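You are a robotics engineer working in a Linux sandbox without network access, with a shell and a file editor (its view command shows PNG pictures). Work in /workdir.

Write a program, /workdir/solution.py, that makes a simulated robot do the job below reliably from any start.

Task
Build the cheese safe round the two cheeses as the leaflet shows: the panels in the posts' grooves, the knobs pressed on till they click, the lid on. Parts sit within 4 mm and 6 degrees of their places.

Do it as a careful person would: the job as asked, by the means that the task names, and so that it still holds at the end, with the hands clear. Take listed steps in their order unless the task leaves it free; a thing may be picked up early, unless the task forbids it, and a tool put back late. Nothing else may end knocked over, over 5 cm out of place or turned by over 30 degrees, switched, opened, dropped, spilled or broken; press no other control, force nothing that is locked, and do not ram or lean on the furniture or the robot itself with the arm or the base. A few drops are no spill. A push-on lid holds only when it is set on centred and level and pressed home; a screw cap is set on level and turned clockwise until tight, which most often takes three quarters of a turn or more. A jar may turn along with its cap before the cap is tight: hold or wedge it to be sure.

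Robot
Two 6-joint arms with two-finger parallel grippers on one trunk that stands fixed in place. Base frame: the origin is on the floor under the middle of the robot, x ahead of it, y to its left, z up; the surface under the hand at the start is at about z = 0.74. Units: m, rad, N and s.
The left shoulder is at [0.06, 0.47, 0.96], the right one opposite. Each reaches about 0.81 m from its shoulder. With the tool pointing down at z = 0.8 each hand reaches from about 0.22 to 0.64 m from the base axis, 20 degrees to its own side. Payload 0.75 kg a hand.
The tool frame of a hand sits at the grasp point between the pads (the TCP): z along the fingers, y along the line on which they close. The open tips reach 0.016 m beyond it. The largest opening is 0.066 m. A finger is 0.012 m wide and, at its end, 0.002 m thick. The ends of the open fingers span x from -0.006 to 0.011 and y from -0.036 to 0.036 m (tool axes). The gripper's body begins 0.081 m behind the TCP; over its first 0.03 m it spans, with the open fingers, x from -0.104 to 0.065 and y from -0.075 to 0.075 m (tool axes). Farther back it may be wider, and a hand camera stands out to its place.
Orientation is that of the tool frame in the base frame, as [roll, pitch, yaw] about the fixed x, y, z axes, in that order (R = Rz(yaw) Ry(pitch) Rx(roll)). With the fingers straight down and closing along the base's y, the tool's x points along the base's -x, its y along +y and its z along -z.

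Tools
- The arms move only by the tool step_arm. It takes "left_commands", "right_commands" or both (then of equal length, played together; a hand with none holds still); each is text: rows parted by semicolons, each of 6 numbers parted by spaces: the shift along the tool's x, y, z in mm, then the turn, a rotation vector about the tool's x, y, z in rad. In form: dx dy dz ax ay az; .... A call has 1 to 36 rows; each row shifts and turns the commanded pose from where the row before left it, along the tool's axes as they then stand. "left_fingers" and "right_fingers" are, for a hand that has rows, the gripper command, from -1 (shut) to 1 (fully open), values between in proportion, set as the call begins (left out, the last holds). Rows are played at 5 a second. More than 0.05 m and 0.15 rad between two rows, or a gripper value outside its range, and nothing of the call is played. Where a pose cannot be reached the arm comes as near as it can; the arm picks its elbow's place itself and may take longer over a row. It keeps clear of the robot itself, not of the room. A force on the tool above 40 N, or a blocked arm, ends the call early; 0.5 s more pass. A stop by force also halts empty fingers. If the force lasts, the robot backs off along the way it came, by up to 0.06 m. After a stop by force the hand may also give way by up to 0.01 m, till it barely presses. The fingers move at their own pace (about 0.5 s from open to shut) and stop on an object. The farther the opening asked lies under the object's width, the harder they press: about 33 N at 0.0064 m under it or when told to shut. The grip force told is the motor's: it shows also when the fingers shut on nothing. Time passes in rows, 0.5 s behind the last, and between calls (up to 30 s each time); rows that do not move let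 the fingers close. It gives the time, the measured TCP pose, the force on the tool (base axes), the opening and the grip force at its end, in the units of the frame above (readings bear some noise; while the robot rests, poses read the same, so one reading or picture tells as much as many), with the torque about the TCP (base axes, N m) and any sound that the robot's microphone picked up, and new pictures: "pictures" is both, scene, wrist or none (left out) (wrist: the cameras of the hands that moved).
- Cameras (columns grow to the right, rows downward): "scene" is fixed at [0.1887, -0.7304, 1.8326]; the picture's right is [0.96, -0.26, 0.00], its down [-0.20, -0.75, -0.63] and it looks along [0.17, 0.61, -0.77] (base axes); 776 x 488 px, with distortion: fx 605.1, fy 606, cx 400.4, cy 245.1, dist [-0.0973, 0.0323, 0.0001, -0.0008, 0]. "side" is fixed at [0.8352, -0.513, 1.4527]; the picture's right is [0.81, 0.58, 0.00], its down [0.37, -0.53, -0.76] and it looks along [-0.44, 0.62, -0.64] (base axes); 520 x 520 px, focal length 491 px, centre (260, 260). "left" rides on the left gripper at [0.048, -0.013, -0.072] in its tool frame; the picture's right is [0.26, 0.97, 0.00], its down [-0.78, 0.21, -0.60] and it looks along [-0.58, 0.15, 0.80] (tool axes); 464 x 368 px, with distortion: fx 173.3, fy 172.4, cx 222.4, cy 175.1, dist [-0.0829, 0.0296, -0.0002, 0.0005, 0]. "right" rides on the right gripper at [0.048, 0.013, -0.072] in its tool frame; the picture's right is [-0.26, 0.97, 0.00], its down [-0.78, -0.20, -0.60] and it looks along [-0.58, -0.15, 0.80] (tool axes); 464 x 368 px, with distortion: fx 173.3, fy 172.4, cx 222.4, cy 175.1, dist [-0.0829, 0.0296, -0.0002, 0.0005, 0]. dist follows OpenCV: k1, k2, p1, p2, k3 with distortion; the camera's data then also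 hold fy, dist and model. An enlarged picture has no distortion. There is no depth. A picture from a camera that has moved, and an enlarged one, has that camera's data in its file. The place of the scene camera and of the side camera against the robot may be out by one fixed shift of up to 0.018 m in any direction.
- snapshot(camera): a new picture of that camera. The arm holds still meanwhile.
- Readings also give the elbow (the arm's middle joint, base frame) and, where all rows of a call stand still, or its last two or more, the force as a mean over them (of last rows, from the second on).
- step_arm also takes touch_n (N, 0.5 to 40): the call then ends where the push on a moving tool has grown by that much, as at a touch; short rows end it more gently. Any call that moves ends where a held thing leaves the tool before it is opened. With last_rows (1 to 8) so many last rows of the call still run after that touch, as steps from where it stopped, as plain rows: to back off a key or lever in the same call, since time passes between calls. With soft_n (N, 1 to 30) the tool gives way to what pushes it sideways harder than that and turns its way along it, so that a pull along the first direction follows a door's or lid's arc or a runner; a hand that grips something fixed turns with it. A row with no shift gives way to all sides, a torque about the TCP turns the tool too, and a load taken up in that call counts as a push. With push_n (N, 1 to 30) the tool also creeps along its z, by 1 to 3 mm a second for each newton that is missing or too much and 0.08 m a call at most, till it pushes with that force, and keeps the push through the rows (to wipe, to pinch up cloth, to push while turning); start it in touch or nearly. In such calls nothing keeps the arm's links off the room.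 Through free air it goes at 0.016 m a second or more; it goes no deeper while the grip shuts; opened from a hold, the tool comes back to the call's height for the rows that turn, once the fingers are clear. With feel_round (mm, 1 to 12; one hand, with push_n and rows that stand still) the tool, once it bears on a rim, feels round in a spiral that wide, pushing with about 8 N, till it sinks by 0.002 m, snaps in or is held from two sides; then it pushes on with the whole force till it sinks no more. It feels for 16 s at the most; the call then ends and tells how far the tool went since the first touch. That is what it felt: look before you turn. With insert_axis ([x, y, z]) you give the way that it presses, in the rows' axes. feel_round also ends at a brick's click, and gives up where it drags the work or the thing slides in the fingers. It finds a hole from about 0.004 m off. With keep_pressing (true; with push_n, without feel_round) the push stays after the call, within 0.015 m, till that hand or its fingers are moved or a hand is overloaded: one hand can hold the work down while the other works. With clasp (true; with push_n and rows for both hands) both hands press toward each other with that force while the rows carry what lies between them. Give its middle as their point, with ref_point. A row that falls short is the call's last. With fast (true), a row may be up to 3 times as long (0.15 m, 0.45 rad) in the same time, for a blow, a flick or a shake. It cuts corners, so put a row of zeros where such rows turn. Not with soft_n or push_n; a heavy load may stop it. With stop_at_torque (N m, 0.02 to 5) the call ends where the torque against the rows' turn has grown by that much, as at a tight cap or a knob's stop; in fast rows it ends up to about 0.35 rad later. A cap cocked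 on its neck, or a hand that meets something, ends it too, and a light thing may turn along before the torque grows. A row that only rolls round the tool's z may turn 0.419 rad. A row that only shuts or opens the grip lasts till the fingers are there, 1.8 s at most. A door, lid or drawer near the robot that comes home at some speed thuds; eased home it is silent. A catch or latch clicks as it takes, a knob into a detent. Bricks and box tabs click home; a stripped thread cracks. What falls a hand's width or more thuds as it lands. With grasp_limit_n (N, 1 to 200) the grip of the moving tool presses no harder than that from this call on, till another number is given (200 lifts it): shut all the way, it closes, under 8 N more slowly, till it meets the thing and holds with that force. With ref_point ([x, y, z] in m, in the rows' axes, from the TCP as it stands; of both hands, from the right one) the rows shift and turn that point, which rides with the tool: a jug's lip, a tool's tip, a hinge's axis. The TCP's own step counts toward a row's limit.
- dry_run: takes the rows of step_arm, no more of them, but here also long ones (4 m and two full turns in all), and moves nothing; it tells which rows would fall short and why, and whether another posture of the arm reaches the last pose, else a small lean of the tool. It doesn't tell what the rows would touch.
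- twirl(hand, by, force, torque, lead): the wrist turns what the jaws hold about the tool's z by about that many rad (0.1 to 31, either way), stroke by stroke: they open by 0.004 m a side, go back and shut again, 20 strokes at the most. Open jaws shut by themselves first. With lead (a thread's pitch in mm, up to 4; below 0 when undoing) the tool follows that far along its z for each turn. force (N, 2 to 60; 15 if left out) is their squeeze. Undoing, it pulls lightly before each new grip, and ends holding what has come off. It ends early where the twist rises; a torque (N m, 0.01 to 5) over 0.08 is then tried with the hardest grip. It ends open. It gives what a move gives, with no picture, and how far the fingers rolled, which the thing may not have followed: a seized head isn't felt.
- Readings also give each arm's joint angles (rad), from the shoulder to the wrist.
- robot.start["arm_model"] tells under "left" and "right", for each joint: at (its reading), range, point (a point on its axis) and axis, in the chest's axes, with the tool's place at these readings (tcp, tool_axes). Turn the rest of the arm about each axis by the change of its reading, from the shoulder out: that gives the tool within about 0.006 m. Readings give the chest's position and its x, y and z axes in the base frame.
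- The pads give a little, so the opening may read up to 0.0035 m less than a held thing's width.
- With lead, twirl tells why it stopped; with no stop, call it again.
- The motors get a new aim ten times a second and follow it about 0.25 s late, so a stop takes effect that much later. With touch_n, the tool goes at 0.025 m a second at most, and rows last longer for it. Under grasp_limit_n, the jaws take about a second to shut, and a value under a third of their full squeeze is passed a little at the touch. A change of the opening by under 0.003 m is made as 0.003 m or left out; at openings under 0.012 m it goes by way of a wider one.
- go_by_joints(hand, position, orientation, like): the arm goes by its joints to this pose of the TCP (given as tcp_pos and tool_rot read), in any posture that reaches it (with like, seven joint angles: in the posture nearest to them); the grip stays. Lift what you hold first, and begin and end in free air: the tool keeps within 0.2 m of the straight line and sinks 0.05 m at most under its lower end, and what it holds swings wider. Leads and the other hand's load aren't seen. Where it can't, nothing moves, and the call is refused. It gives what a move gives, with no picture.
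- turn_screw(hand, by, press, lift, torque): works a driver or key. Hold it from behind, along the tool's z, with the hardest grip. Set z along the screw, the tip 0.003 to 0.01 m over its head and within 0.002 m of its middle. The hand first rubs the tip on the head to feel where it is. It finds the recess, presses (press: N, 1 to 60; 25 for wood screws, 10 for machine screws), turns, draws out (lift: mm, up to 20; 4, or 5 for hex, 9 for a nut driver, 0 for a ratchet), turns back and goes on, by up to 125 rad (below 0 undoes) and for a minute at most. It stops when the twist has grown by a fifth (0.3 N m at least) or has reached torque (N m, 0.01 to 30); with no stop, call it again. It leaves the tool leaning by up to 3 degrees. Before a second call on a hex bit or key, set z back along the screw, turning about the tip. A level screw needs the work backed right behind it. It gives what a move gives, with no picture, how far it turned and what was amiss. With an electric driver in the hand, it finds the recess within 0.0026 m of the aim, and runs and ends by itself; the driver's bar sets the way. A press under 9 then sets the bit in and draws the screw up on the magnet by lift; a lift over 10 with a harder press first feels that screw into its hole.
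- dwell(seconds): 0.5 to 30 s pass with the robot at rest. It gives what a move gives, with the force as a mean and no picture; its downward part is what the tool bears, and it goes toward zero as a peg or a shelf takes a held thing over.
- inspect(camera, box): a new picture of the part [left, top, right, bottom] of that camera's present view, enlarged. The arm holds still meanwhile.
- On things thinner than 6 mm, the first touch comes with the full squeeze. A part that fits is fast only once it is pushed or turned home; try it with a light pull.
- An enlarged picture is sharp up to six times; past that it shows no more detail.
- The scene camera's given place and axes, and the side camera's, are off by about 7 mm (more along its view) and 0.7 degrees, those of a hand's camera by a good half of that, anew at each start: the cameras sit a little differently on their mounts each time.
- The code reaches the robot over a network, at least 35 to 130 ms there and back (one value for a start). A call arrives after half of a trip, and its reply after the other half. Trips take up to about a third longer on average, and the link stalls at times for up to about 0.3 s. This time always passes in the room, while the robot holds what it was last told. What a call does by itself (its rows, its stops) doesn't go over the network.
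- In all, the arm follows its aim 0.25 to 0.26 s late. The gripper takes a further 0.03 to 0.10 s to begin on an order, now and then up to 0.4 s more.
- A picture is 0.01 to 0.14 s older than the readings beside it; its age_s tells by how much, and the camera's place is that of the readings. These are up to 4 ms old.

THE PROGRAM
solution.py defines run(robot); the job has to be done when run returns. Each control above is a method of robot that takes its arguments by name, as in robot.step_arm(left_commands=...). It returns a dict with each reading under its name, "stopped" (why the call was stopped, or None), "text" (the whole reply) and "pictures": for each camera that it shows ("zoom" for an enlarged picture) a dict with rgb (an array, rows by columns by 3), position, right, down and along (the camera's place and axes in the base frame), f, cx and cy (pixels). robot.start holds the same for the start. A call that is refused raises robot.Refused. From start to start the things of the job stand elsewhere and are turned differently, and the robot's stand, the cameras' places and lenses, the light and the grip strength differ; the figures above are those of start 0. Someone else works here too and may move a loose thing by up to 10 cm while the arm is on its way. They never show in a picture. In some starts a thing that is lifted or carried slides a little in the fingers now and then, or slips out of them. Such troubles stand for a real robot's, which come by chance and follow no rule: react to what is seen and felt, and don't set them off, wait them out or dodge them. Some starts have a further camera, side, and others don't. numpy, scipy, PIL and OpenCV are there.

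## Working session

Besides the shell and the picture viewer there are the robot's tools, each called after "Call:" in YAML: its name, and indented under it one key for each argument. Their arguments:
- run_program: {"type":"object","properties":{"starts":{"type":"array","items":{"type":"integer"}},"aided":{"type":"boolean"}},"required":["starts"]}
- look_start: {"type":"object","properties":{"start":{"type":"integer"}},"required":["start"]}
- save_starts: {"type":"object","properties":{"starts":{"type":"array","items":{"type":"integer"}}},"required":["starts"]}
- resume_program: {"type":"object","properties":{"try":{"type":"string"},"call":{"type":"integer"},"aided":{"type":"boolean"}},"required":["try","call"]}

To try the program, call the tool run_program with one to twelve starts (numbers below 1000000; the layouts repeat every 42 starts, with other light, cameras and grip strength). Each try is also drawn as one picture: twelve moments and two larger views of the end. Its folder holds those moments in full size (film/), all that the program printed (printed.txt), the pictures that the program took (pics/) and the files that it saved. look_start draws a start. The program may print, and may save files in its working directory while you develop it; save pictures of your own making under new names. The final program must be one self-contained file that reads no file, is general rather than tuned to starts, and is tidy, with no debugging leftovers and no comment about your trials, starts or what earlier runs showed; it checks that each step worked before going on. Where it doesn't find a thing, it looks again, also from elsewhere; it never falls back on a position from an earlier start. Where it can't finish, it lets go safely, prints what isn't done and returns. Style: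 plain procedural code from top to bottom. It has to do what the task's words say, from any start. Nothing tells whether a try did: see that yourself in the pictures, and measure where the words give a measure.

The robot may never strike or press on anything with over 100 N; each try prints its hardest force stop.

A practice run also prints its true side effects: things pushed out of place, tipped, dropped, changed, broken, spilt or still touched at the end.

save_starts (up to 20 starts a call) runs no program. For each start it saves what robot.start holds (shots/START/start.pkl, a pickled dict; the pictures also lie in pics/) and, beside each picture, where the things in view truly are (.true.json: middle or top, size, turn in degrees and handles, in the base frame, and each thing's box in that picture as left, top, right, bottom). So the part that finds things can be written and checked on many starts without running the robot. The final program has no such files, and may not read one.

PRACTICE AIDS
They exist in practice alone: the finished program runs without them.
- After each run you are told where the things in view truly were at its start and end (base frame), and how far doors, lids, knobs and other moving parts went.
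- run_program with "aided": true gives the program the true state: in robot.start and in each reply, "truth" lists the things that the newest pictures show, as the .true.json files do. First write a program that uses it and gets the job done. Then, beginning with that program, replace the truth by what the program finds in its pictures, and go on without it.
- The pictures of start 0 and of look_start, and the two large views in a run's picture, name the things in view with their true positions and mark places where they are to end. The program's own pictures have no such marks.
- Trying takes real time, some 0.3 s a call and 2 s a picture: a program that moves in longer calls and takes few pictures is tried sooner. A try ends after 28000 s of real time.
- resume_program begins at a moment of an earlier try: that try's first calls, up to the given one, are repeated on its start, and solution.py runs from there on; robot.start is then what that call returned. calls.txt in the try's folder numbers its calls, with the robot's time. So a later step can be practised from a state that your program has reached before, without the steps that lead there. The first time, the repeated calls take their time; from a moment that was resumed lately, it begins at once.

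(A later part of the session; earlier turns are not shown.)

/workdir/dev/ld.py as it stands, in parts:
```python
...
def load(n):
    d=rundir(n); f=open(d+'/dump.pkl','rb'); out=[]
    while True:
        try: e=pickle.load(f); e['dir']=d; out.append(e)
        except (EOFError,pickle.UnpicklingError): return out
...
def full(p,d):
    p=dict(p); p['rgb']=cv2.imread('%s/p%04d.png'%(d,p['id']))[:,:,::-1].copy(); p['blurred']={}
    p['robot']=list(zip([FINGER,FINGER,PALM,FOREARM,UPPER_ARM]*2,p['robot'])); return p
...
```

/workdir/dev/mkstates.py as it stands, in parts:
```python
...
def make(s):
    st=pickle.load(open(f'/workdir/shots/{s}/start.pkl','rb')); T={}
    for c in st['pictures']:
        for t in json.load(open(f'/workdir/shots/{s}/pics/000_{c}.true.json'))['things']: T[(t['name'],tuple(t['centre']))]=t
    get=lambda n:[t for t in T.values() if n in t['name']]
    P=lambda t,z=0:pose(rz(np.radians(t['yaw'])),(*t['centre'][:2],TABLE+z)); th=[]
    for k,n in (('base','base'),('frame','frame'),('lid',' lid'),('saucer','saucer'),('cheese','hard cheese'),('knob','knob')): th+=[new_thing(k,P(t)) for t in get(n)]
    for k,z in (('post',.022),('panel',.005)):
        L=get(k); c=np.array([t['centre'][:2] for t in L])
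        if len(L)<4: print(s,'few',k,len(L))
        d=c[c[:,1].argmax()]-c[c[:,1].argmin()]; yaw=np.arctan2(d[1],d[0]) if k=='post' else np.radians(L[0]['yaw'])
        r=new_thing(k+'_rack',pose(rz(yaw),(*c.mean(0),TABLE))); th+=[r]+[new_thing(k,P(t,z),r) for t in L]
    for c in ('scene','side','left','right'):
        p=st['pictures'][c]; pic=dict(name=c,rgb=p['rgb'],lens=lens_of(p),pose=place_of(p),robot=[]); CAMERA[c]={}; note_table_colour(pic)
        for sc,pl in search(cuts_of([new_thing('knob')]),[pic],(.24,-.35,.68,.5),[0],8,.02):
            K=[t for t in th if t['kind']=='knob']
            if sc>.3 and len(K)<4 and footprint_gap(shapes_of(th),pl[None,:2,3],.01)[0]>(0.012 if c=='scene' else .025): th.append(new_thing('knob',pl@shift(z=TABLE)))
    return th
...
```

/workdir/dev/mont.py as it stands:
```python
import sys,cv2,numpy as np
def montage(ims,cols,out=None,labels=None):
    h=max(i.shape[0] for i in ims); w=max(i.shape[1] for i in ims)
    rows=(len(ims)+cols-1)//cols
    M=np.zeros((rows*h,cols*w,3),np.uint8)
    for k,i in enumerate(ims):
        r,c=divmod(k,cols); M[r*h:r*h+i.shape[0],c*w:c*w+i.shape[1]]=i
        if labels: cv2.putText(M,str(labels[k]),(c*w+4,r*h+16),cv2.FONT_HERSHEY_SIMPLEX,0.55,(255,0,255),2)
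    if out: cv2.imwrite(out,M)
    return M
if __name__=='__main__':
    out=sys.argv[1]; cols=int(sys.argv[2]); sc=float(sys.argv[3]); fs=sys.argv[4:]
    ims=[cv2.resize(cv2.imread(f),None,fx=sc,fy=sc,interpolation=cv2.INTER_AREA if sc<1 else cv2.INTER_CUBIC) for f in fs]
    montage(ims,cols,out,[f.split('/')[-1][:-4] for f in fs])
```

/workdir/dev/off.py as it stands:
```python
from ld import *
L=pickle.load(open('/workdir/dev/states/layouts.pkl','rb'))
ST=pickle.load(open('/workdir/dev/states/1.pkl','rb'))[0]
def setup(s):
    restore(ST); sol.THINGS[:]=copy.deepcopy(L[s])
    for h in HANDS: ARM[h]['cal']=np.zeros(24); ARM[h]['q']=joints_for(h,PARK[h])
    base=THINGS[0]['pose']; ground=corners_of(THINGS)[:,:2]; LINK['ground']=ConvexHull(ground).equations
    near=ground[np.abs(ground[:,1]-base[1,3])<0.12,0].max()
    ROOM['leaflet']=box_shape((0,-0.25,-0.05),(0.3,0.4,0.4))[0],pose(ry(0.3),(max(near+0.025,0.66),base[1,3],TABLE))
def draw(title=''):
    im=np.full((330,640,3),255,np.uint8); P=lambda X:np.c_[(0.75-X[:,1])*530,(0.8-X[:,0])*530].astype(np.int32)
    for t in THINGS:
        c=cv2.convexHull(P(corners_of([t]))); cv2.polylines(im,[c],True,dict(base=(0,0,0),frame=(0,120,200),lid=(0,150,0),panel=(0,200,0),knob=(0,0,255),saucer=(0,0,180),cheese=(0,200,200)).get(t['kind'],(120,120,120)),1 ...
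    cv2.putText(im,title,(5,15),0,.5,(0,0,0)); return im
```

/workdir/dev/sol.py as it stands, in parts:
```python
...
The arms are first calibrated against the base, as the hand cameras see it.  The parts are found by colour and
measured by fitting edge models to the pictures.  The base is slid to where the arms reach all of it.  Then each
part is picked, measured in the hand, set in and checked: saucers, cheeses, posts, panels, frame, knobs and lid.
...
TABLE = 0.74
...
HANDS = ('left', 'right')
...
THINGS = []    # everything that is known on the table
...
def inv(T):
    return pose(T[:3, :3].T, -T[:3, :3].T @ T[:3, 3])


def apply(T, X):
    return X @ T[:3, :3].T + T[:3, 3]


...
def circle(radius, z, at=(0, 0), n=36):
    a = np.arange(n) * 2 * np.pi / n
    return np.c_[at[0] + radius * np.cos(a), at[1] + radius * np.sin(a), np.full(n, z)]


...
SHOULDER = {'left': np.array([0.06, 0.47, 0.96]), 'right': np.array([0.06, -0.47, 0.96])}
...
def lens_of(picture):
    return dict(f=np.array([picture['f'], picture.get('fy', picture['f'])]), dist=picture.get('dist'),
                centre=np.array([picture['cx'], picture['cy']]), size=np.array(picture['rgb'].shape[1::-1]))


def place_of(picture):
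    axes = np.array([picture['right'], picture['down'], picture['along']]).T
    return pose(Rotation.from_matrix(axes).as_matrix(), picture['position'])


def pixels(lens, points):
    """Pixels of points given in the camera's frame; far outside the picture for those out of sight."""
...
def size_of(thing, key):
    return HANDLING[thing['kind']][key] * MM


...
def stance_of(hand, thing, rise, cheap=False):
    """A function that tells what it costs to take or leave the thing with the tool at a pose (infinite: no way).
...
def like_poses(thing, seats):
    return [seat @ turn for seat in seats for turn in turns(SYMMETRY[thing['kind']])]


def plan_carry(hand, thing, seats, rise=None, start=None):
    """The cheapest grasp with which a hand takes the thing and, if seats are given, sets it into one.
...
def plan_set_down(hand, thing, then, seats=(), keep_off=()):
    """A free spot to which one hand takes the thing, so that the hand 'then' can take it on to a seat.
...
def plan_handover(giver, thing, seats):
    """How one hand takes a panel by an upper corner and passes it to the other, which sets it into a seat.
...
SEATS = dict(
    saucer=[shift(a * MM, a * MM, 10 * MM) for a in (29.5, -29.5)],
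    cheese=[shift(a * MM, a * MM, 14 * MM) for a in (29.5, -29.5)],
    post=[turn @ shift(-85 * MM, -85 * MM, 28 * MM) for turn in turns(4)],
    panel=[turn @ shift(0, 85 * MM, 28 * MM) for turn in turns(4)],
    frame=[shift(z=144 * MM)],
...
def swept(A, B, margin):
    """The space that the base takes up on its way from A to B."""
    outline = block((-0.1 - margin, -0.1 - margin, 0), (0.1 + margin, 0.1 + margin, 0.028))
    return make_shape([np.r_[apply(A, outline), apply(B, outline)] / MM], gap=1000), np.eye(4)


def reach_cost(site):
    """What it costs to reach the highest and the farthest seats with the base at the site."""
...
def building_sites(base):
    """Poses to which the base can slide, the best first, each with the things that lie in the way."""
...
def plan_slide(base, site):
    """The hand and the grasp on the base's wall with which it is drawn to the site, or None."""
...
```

```bash
cd /workdir/dev; cat > t19.py <<'E'
from off import *
def kinds(k): return [t for t in THINGS if t['kind']==k]
def sim(s):
    setup(s); base=THINGS[0]; out=[]; t0=time.time()
    site,bl=building_sites(base)[0]; way=[swept(base['pose'],site,0.01)]
    out.append('site %s %.1f'%(site[:2,3],reach_cost(site)))
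    for t in bl:
        r=[(plan_set_down(h,t,'left',(),way),h) for h in HANDS]; (c,g,T),h=min(r,key=lambda a:a[0][0]); out.append('clr %s %s %.1f'%(t['kind'][0],h[0],c))
        if T is not None: t['pose']=T
    if site is not base['pose']: out.append('slide %s'%(plan_slide(base,site) or ['NONE'])[0][0]); base['pose']=site
    for k in SEATS:
        free=[base['pose']@S for S in SEATS[k]]; o=[]
        while free:
            todo=[t for t in kinds(k) if t['on'] is not base]
            if not todo: break
            opts=[(plan_carry(h,t,free),h,t) for h in HANDS for t in todo]
            (c,g),h,t=min(opts,key=lambda a:a[0][0]); tag=h[0]
            if c>3:
                if k=='panel':
                    r=[(plan_handover('right',t,free),t) for t in todo]; (c2,g1,g2,T),t2=min(r,key=lambda a:a[0][0])
                    if c2<c: c,g,h,t,tag=c2,g2,'left',t2,'H'
                else:
                    r=[(plan_set_down(a,t,b,free),b,t) for t in todo for a,b in (('right','left'),('left','right'))]; (c2,g1,T),b,t2=min(r,key=lambda a:a[0][0])
                    if c2<c: t=t2; t['pose']=T; h=b; c,g=c2,plan_carry(h,t,free)[1]; tag='R'+h[0]
            o.append('%s%.1f'%(tag,c))
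            i=0
            if g is not None:
                lv=stance_of(h,t,size_of(t,'rise')); i=int(np.argmin([min(lv(G@g) for G in like_poses(t,[S])) for S in free]))
            t['pose']=free.pop(i); t['on']=base
        out.append(k[:3]+':'+','.join(o))
    print(s,' '.join(out),'%.0fs'%(time.time()-t0),flush=True)
for s in map(int,sys.argv[1:]): sim(s)
E
export OMP_NUM_THREADS=1 OPENBLAS_NUM_THREADS=1; (timeout 560 python t19.py $(seq 0 2 39) > a.txt 2>&1 &  timeout 560 python t19.py $(seq 1 2 39) > b.txt 2>&1; wait); cat a.txt b.txt | sort -n
```

```text
0 site [0.43 0.16] 0.8 clr k l 0.0 slide l sau:l0.0,l0.0 che:linf,linf pos:l0.0,l0.1,l0.1,l0.3 pan:l1.9,l1.6,l2.5,H0.5 fra:l0.0 kno:l0.0,linf,linf,linf lid:linf 87s
1 site [0.49 0.22] 1.2 clr k l 0.4 slide l sau:l0.0,l0.0 che:linf,linf pos:l0.1,l0.1,l0.1,l0.6 pan:l0.0,l0.2,l0.3,l2.0 fra:l0.0 kno:l0.0,l0.3,l2.0,linf lid:linf 44s
2 site [0.35 0.16] 0.2 clr k l 0.0 clr k l 0.0 slide l sau:l0.0,l0.0 che:r1.2,r2.0 pos:l0.0,l0.1,l0.1,l0.1 pan:l0.3,l1.2,H0.8,H0.6 fra:l0.0 kno:l0.0,l0.0,l0.5,l0.7 lid:r1.4 11s
3 site [0.37 0.1 ] 0.9 clr k l 0.0 clr k l 0.0 slide l sau:l0.0,l0.1 che:r0.2,r1.0 pos:l0.0,l0.1,l0.1,l0.4 pan:r1.7,r2.0,H0.8,H0.8 fra:l0.0 kno:l0.0,l0.0,l0.0,l1.2 lid:r0.5 18s
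4 site [0.46 0.19] 1.0 slide l sau:l0.0,l0.0 che:l0.1,Rl1.0 pos:l0.1,l0.0,l0.1,l0.3 pan:l1.7,l1.4,l2.7,H0.5 fra:l0.0 kno:linf,linf,linf,linf lid:linf 117s
5 site [0.34 0.07] 0.7 slide l sau:l0.0,l0.1 che:r0.2,r0.3 pos:l0.0,l0.1,l0.1,l0.4 pan:r0.2,r0.4,H0.8,H0.6 fra:l0.0 kno:l0.0,r0.2,l0.6,l0.9 lid:r0.3 8s
6 site [0.38 0.17] 0.3 clr k l 0.0 clr k l 0.1 clr k l 0.1 slide l sau:l0.0,l0.0 che:r1.4,linf pos:l0.0,l0.1,l0.1,l0.2 pan:l1.8,l1.5,l2.0,l2.4 fra:l0.0 kno:l0.0,l0.0,l0.0,linf lid:r2.2 44s
7 site [0.44 0.22] 0.5 clr k l 0.0 slide l sau:l0.0,l0.0 che:linf,linf pos:l0.0,l0.1,l0.1,l0.2 pan:l0.2,l0.2,l0.6,l1.8 fra:l0.0 kno:l0.0,l1.0,linf,linf lid:linf 65s
8 site [0.38 0.16] 0.4 clr k l 0.2 clr k l 0.0 slide l sau:l0.0,l0.0 che:r1.2,linf pos:l0.1,l0.1,l0.1,l0.2 pan:l1.0,l1.5,l2.5,H0.6 fra:l0.0 kno:l0.0,l0.0,l0.6,linf lid:r1.6 27s
9 site [0.35 0.16] 0.2 clr k l 1.1 clr k l 0.3 clr k l 0.6 slide l sau:l0.0,l0.0 che:r0.7,r2.0 pos:l0.0,l0.1,l0.1,l0.0 pan:l1.0,l1.6,H0.8,H0.6 fra:l0.1 kno:l0.0,l0.0,l0.2,l0.7 lid:r1.6 16s
10 site [0.41 0.22] 0.2 clr k l 0.0 slide l sau:l0.0,l0.0 che:linf,linf pos:l0.1,l0.1,l0.1,l0.0 pan:l0.2,l0.2,l0.3,l1.1 fra:l0.0 kno:l0.0,l0.3,r0.5,l1.0 lid:linf 18s
11 site [0.49 0.31] 0.4 clr f l inf slide l sau:l0.0,l0.0 che:Rl0.2,Rl0.2 pos:l0.0,l0.0,l0.4,l0.2 pan:H0.8,H0.8,H0.8,H0.6 fra:linf kno:l0.0,l0.0,l0.0,l0.3 lid:Rl0.2 18s
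12 site [0.47 0.35] 0.1 clr f l inf slide l sau:l0.0,l0.0 che:Rl0.7,Rl0.7 pos:l0.0,l0.0,l0.2,l0.2 pan:l1.8,l1.5,l2.4,H0.5 fra:linf kno:l0.0,l0.0,l0.0,l0.3 lid:Rl0.2 18s
13 site [0.38 0.13] 0.5 clr k l 0.0 clr k l 0.0 slide l sau:l0.0,l0.0 che:r0.6,r2.0 pos:l0.0,l0.1,l0.1,l0.2 pan:l1.9,r2.0,H0.8,H0.6 fra:l0.1 kno:l0.0,l0.0,l0.2,r1.8 lid:r1.2 12s
14 site [0.49 0.37] 0.2 clr f l inf clr s l inf slide l sau:l0.0,l0.0 che:Rl0.2,Rl0.3 pos:l0.0,l0.0,l0.1,l0.0 pan:H0.8,H0.8,H0.8,H0.7 fra:l0.4 kno:l0.0,l0.0,l0.0,l0.2 lid:Rl0.1 20s
15 site [0.35 0.07] 0.9 clr k l 0.0 clr k l 0.0 clr k l 0.2 slide l sau:l0.0,l0.1 che:r0.1,r0.3 pos:l0.0,l0.1,l0.1,l0.7 pan:r0.2,r0.5,H0.9,H0.7 fra:l0.0 kno:l0.0,l0.0,l0.0,linf lid:r0.8 19s
16 site [0.37 0.16] 0.3 clr k l 0.3 clr k l 0.0 slide l sau:l0.0,l0.1 che:r1.5,r1.5 pos:l0.0,l0.1,l0.1,l0.2 pan:l0.2,l1.0,l1.8,H0.5 fra:l0.0 kno:l0.0,l0.0,l1.4,linf lid:r1.3 19s
17 site [0.41 0.16] 0.5 slide l sau:l0.0,l0.1 che:linf,linf pos:l0.0,l0.1,l0.1,l0.1 pan:l1.5,l1.6,H0.8,H0.5 fra:l0.0 kno:l0.0,l0.3,l0.4,l0.7 lid:linf 20s
18 site [0.49 0.44] 0.1 clr f l inf clr s l inf slide l sau:l0.0,linf che:Rl0.3,Rl0.3 pos:l0.0,l0.0,l0.1,l0.1 pan:H0.8,H0.8,H0.9,H0.8 fra:l0.0 kno:l0.0,l0.0,l0.0,l0.0 lid:Rl0.1 31s
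19 site [0.58 0.37] 6.8 clr f l inf clr s l inf slide N sau:l0.0,linf che:Rl0.2,Rl0.3 pos:l0.0,l0.0,l0.4,l0.5 pan:H0.6,H0.7,H0.8,linf fra:l0.7 kno:l0.0,l0.0,l0.3,l0.5 lid:Rl0.9 25s
20 site [0.49 0.28] 0.8 slide l sau:l0.0,l0.0 che:linf,linf pos:l0.0,l0.0,l0.0,l0.2 pan:l0.2,l0.2,l0.4,l1.2 fra:l0.0 kno:l0.1,l0.7,l2.2,linf lid:linf 31s
21 site [0.43 0.02] 3.5 clr k l 0.4 clr k l 1.8 clr k l 1.2 slide l sau:l0.0,l0.3 che:r0.1,r0.3 pos:l0.1,l0.2,l0.5,Rr3.5 pan:r0.2,r0.4,H0.8,linf fra:l0.1 kno:l0.0,l0.2,l1.3,linf lid:r0.5 29s
22 site [0.5  0.31] 0.7 clr f l inf slide l sau:l0.0,l0.0 che:Rl0.1,Rl0.1 pos:l0.0,l0.0,l0.1,l0.5 pan:H0.8,H0.8,H0.9,H1.3 fra:linf kno:l0.0,l0.0,l0.3,l1.1 lid:Rl0.2 19s
23 site [0.38 0.16] 0.4 clr k l 0.0 clr k l 0.0 clr k l 0.5 slide l sau:l0.0,l0.0 che:r0.6,linf pos:l0.0,l0.1,l0.1,l0.2 pan:l1.9,l2.1,l2.7,H0.5 fra:l0.0 kno:l0.0,l0.0,l0.0,l0.3 lid:r1.7 22s
24 site [0.38 0.17] 0.3 clr k l 0.0 slide l sau:l0.0,l0.0 che:r1.9,linf pos:l0.0,l0.1,l0.1,l0.2 pan:l0.2,l0.6,H0.9,H0.6 fra:l0.7 kno:l0.0,l0.0,r0.4,l1.0 lid:r2.1 18s
25 site [0.38 0.05] 1.4 clr k l 0.1 slide l sau:l0.0,l0.1 che:r0.1,r0.3 pos:l0.1,l0.0,l0.2,l0.7 pan:r0.2,r0.4,H0.8,H1.4 fra:l0.1 kno:l0.0,l0.0,l0.1,linf lid:r0.5 14s
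26 site [0.41 0.14] 0.7 clr k l 0.0 slide l sau:l0.0,l0.0 che:r2.7,linf pos:l0.0,l0.1,l0.1,l0.3 pan:l0.2,l0.9,l1.6,l1.7 fra:l0.0 kno:l0.0,l0.6,l1.0,l1.6 lid:r1.8 19s
27 site [0.5  0.41] 0.7 clr f l inf clr s l 0.0 clr s l inf clr k l 0.9 slide l sau:l0.0,l0.1 che:Rl0.0,Rl0.1 pos:l0.0,l0.0,l0.0,l0.0 pan:H0.7,H0.8,H0.8,H1.2 fra:l0.3 kno:l0.0,l0.2,l0.5,l1.5 lid:Rl0.0 25s
28 site [0.5  0.32] 1.0 clr f l inf slide l sau:l0.0,l0.1 che:Rl0.1,Rl0.2 pos:l0.0,l0.0,l0.1,l0.2 pan:H0.7,H0.8,H0.8,H1.4 fra:linf kno:l0.0,l0.0,l0.2 lid:Rl0.3 18s
29 site [0.38 0.05] 1.5 clr k l 0.1 clr k l 0.9 clr k r 1.1 clr k l 1.2 slide l sau:l0.0,l0.0 che:r0.2,r0.4 pos:l0.0,l0.1,l0.1,l0.9 pan:r0.2,r0.6,H0.8,H1.4 fra:l0.1 kno:l0.0,l0.0,l0.1,r1.2 lid:r0.5 25s
30 site [0.37 0.16] 0.3 clr k l 0.0 clr k l 0.2 slide l sau:l0.0,l0.0 che:r1.3,r1.5 pos:l0.0,l0.1,l0.1,l0.2 pan:l0.2,l1.0,H0.8,H0.6 fra:l0.1 kno:l0.0,l0.0,l1.4,l1.9 lid:r1.8 20s
31 site [0.34 0.07] 0.8 clr k l 0.5 clr k l 0.0 slide l sau:l0.0,l0.0 che:r0.1,r0.3 pos:l0.0,l0.1,l0.1,l0.5 pan:r0.2,r0.5,H0.8,H0.6 fra:l0.0 kno:l0.0,l0.0,l0.3,l1.6 lid:r0.3 18s
32 site [0.38 0.19] 0.2 slide l sau:l0.0,l0.0 che:linf,linf pos:l0.1,l0.1,l0.1,l0.0 pan:l0.2,l1.1,H0.8,H0.6 fra:l0.0 kno:l0.2,l0.3,r1.2,l1.8 lid:linf 29s
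33 site [0.44 0.13] 1.5 slide l sau:l0.0,l0.1 che:r1.1,linf pos:l0.0,l0.0,l0.1,l0.8 pan:l1.6,H0.9,H1.7,H1.4 fra:l0.0 kno:l0.3,r1.0,linf,linf lid:r2.3 73s
35 site [0.37 0.05] 1.2 clr k l 0.0 clr k l 0.0 clr k l 1.0 slide l sau:l0.0,l0.0 che:r0.2,r0.3 pos:l0.1,l0.0,l0.1,l0.8 pan:r0.2,r0.3,H0.9,H1.2 fra:l0.0 kno:l0.0,l0.0,l0.2,l0.7 lid:r0.5 29s
```

```bash
cd /workdir/dev; cat > t20.py <<'E'
from off import *
ims=[]
for s in range(40):
    setup(s); im=draw(str(s)); P=lambda x,y:(int((0.75-y)*530),int((0.8-x)*530))
    for h in HANDS:
        for r in (.58,.72): cv2.circle(im,P(*SHOULDER[h][:2]),int(r*530),(255,150,150),1)
    ims.append(cv2.resize(im[40:310,20:600],None,fx=.68,fy=.68,interpolation=cv2.INTER_AREA))
cv2.imwrite('m1.png',np.vstack([np.hstack(ims[i:i+5]) for i in range(0,40,5)]))
E
python t20.py
```

```text
(no output)
```

View /workdir/dev/m1.png

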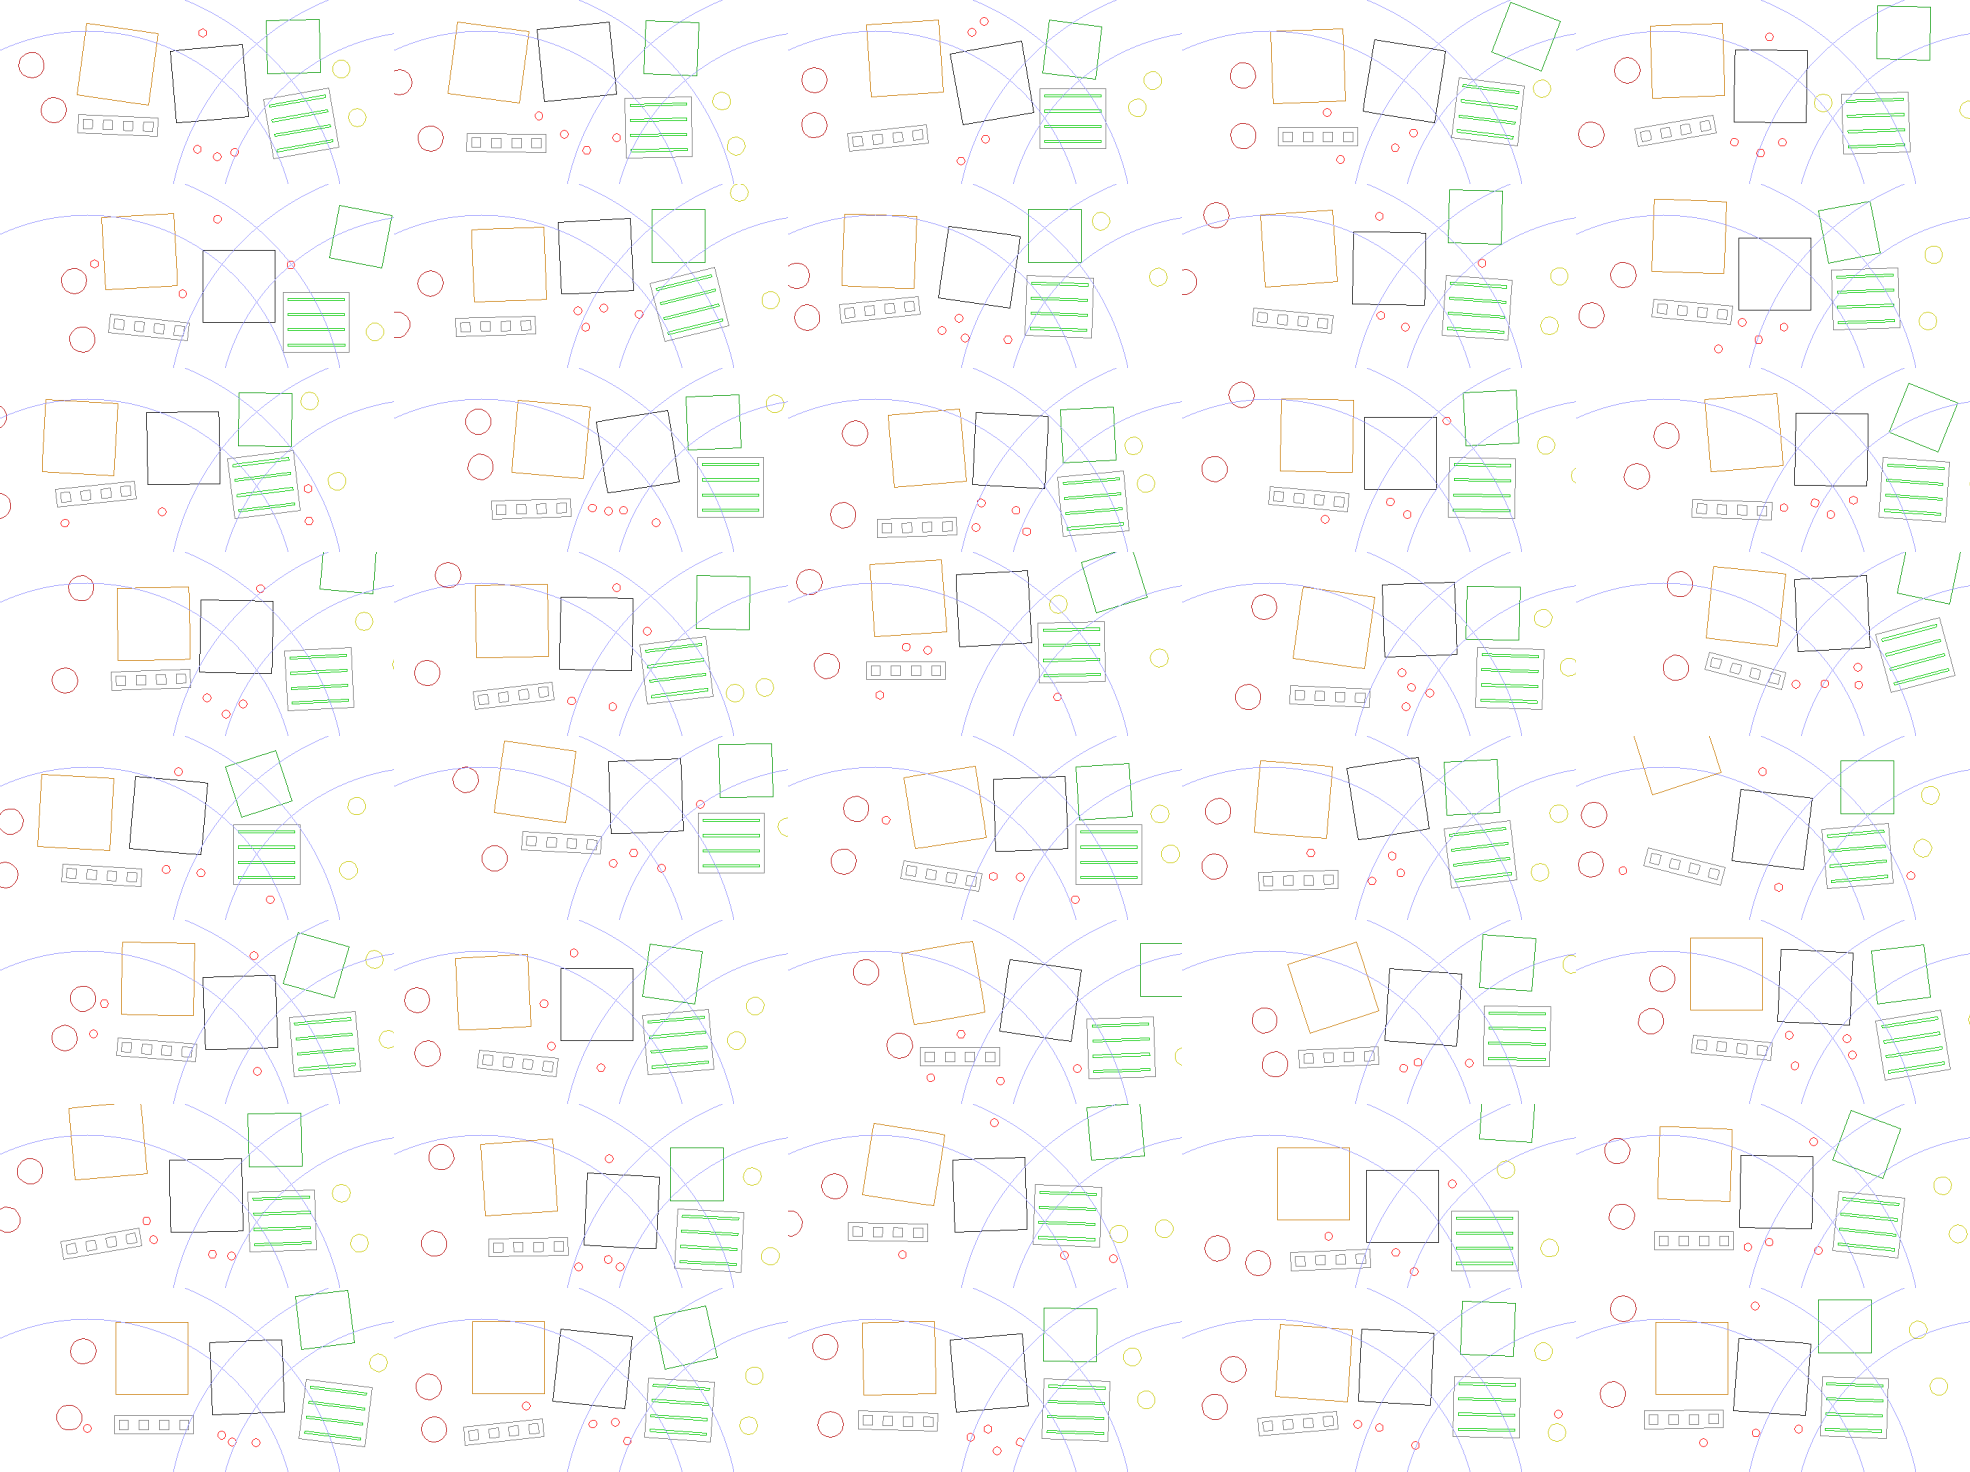

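```bash
cd /workdir/dev; cat > t21.py <<'E'
from ld import *
ims=[]
for s in range(0,40):
    st=pickle.load(open(f'/workdir/shots/{s}/start.pkl','rb')); p=st['pictures']['scene']
    y,x=np.meshgrid(np.arange(1.0,-0.7,-.0045),np.arange(1.05,0.1,-.0045))
    uv=pixels(lens_of(p),apply(inv(place_of(p)),np.c_[x.ravel(),y.ravel(),np.full(x.size,TABLE)])).reshape(*x.shape,2).astype(np.float32)
    im=cv2.remap(p['rgb'][:,:,::-1].copy(),uv[...,0],uv[...,1],1)
    P=lambda x,y:(int((1-y)/.0045),int((1.05-x)/.0045))
    cv2.rectangle(im,P(.26,.76),P(.7,-.45),(255,0,0),1); cv2.putText(im,str(s),(5,15),0,.5,(0,0,255)); ims.append(im)
cv2.imwrite('m1.png',np.vstack([np.hstack(ims[i:i+5]) for i in range(0,40,5)]))
E
python t21.py
```

```text
(no output)
```

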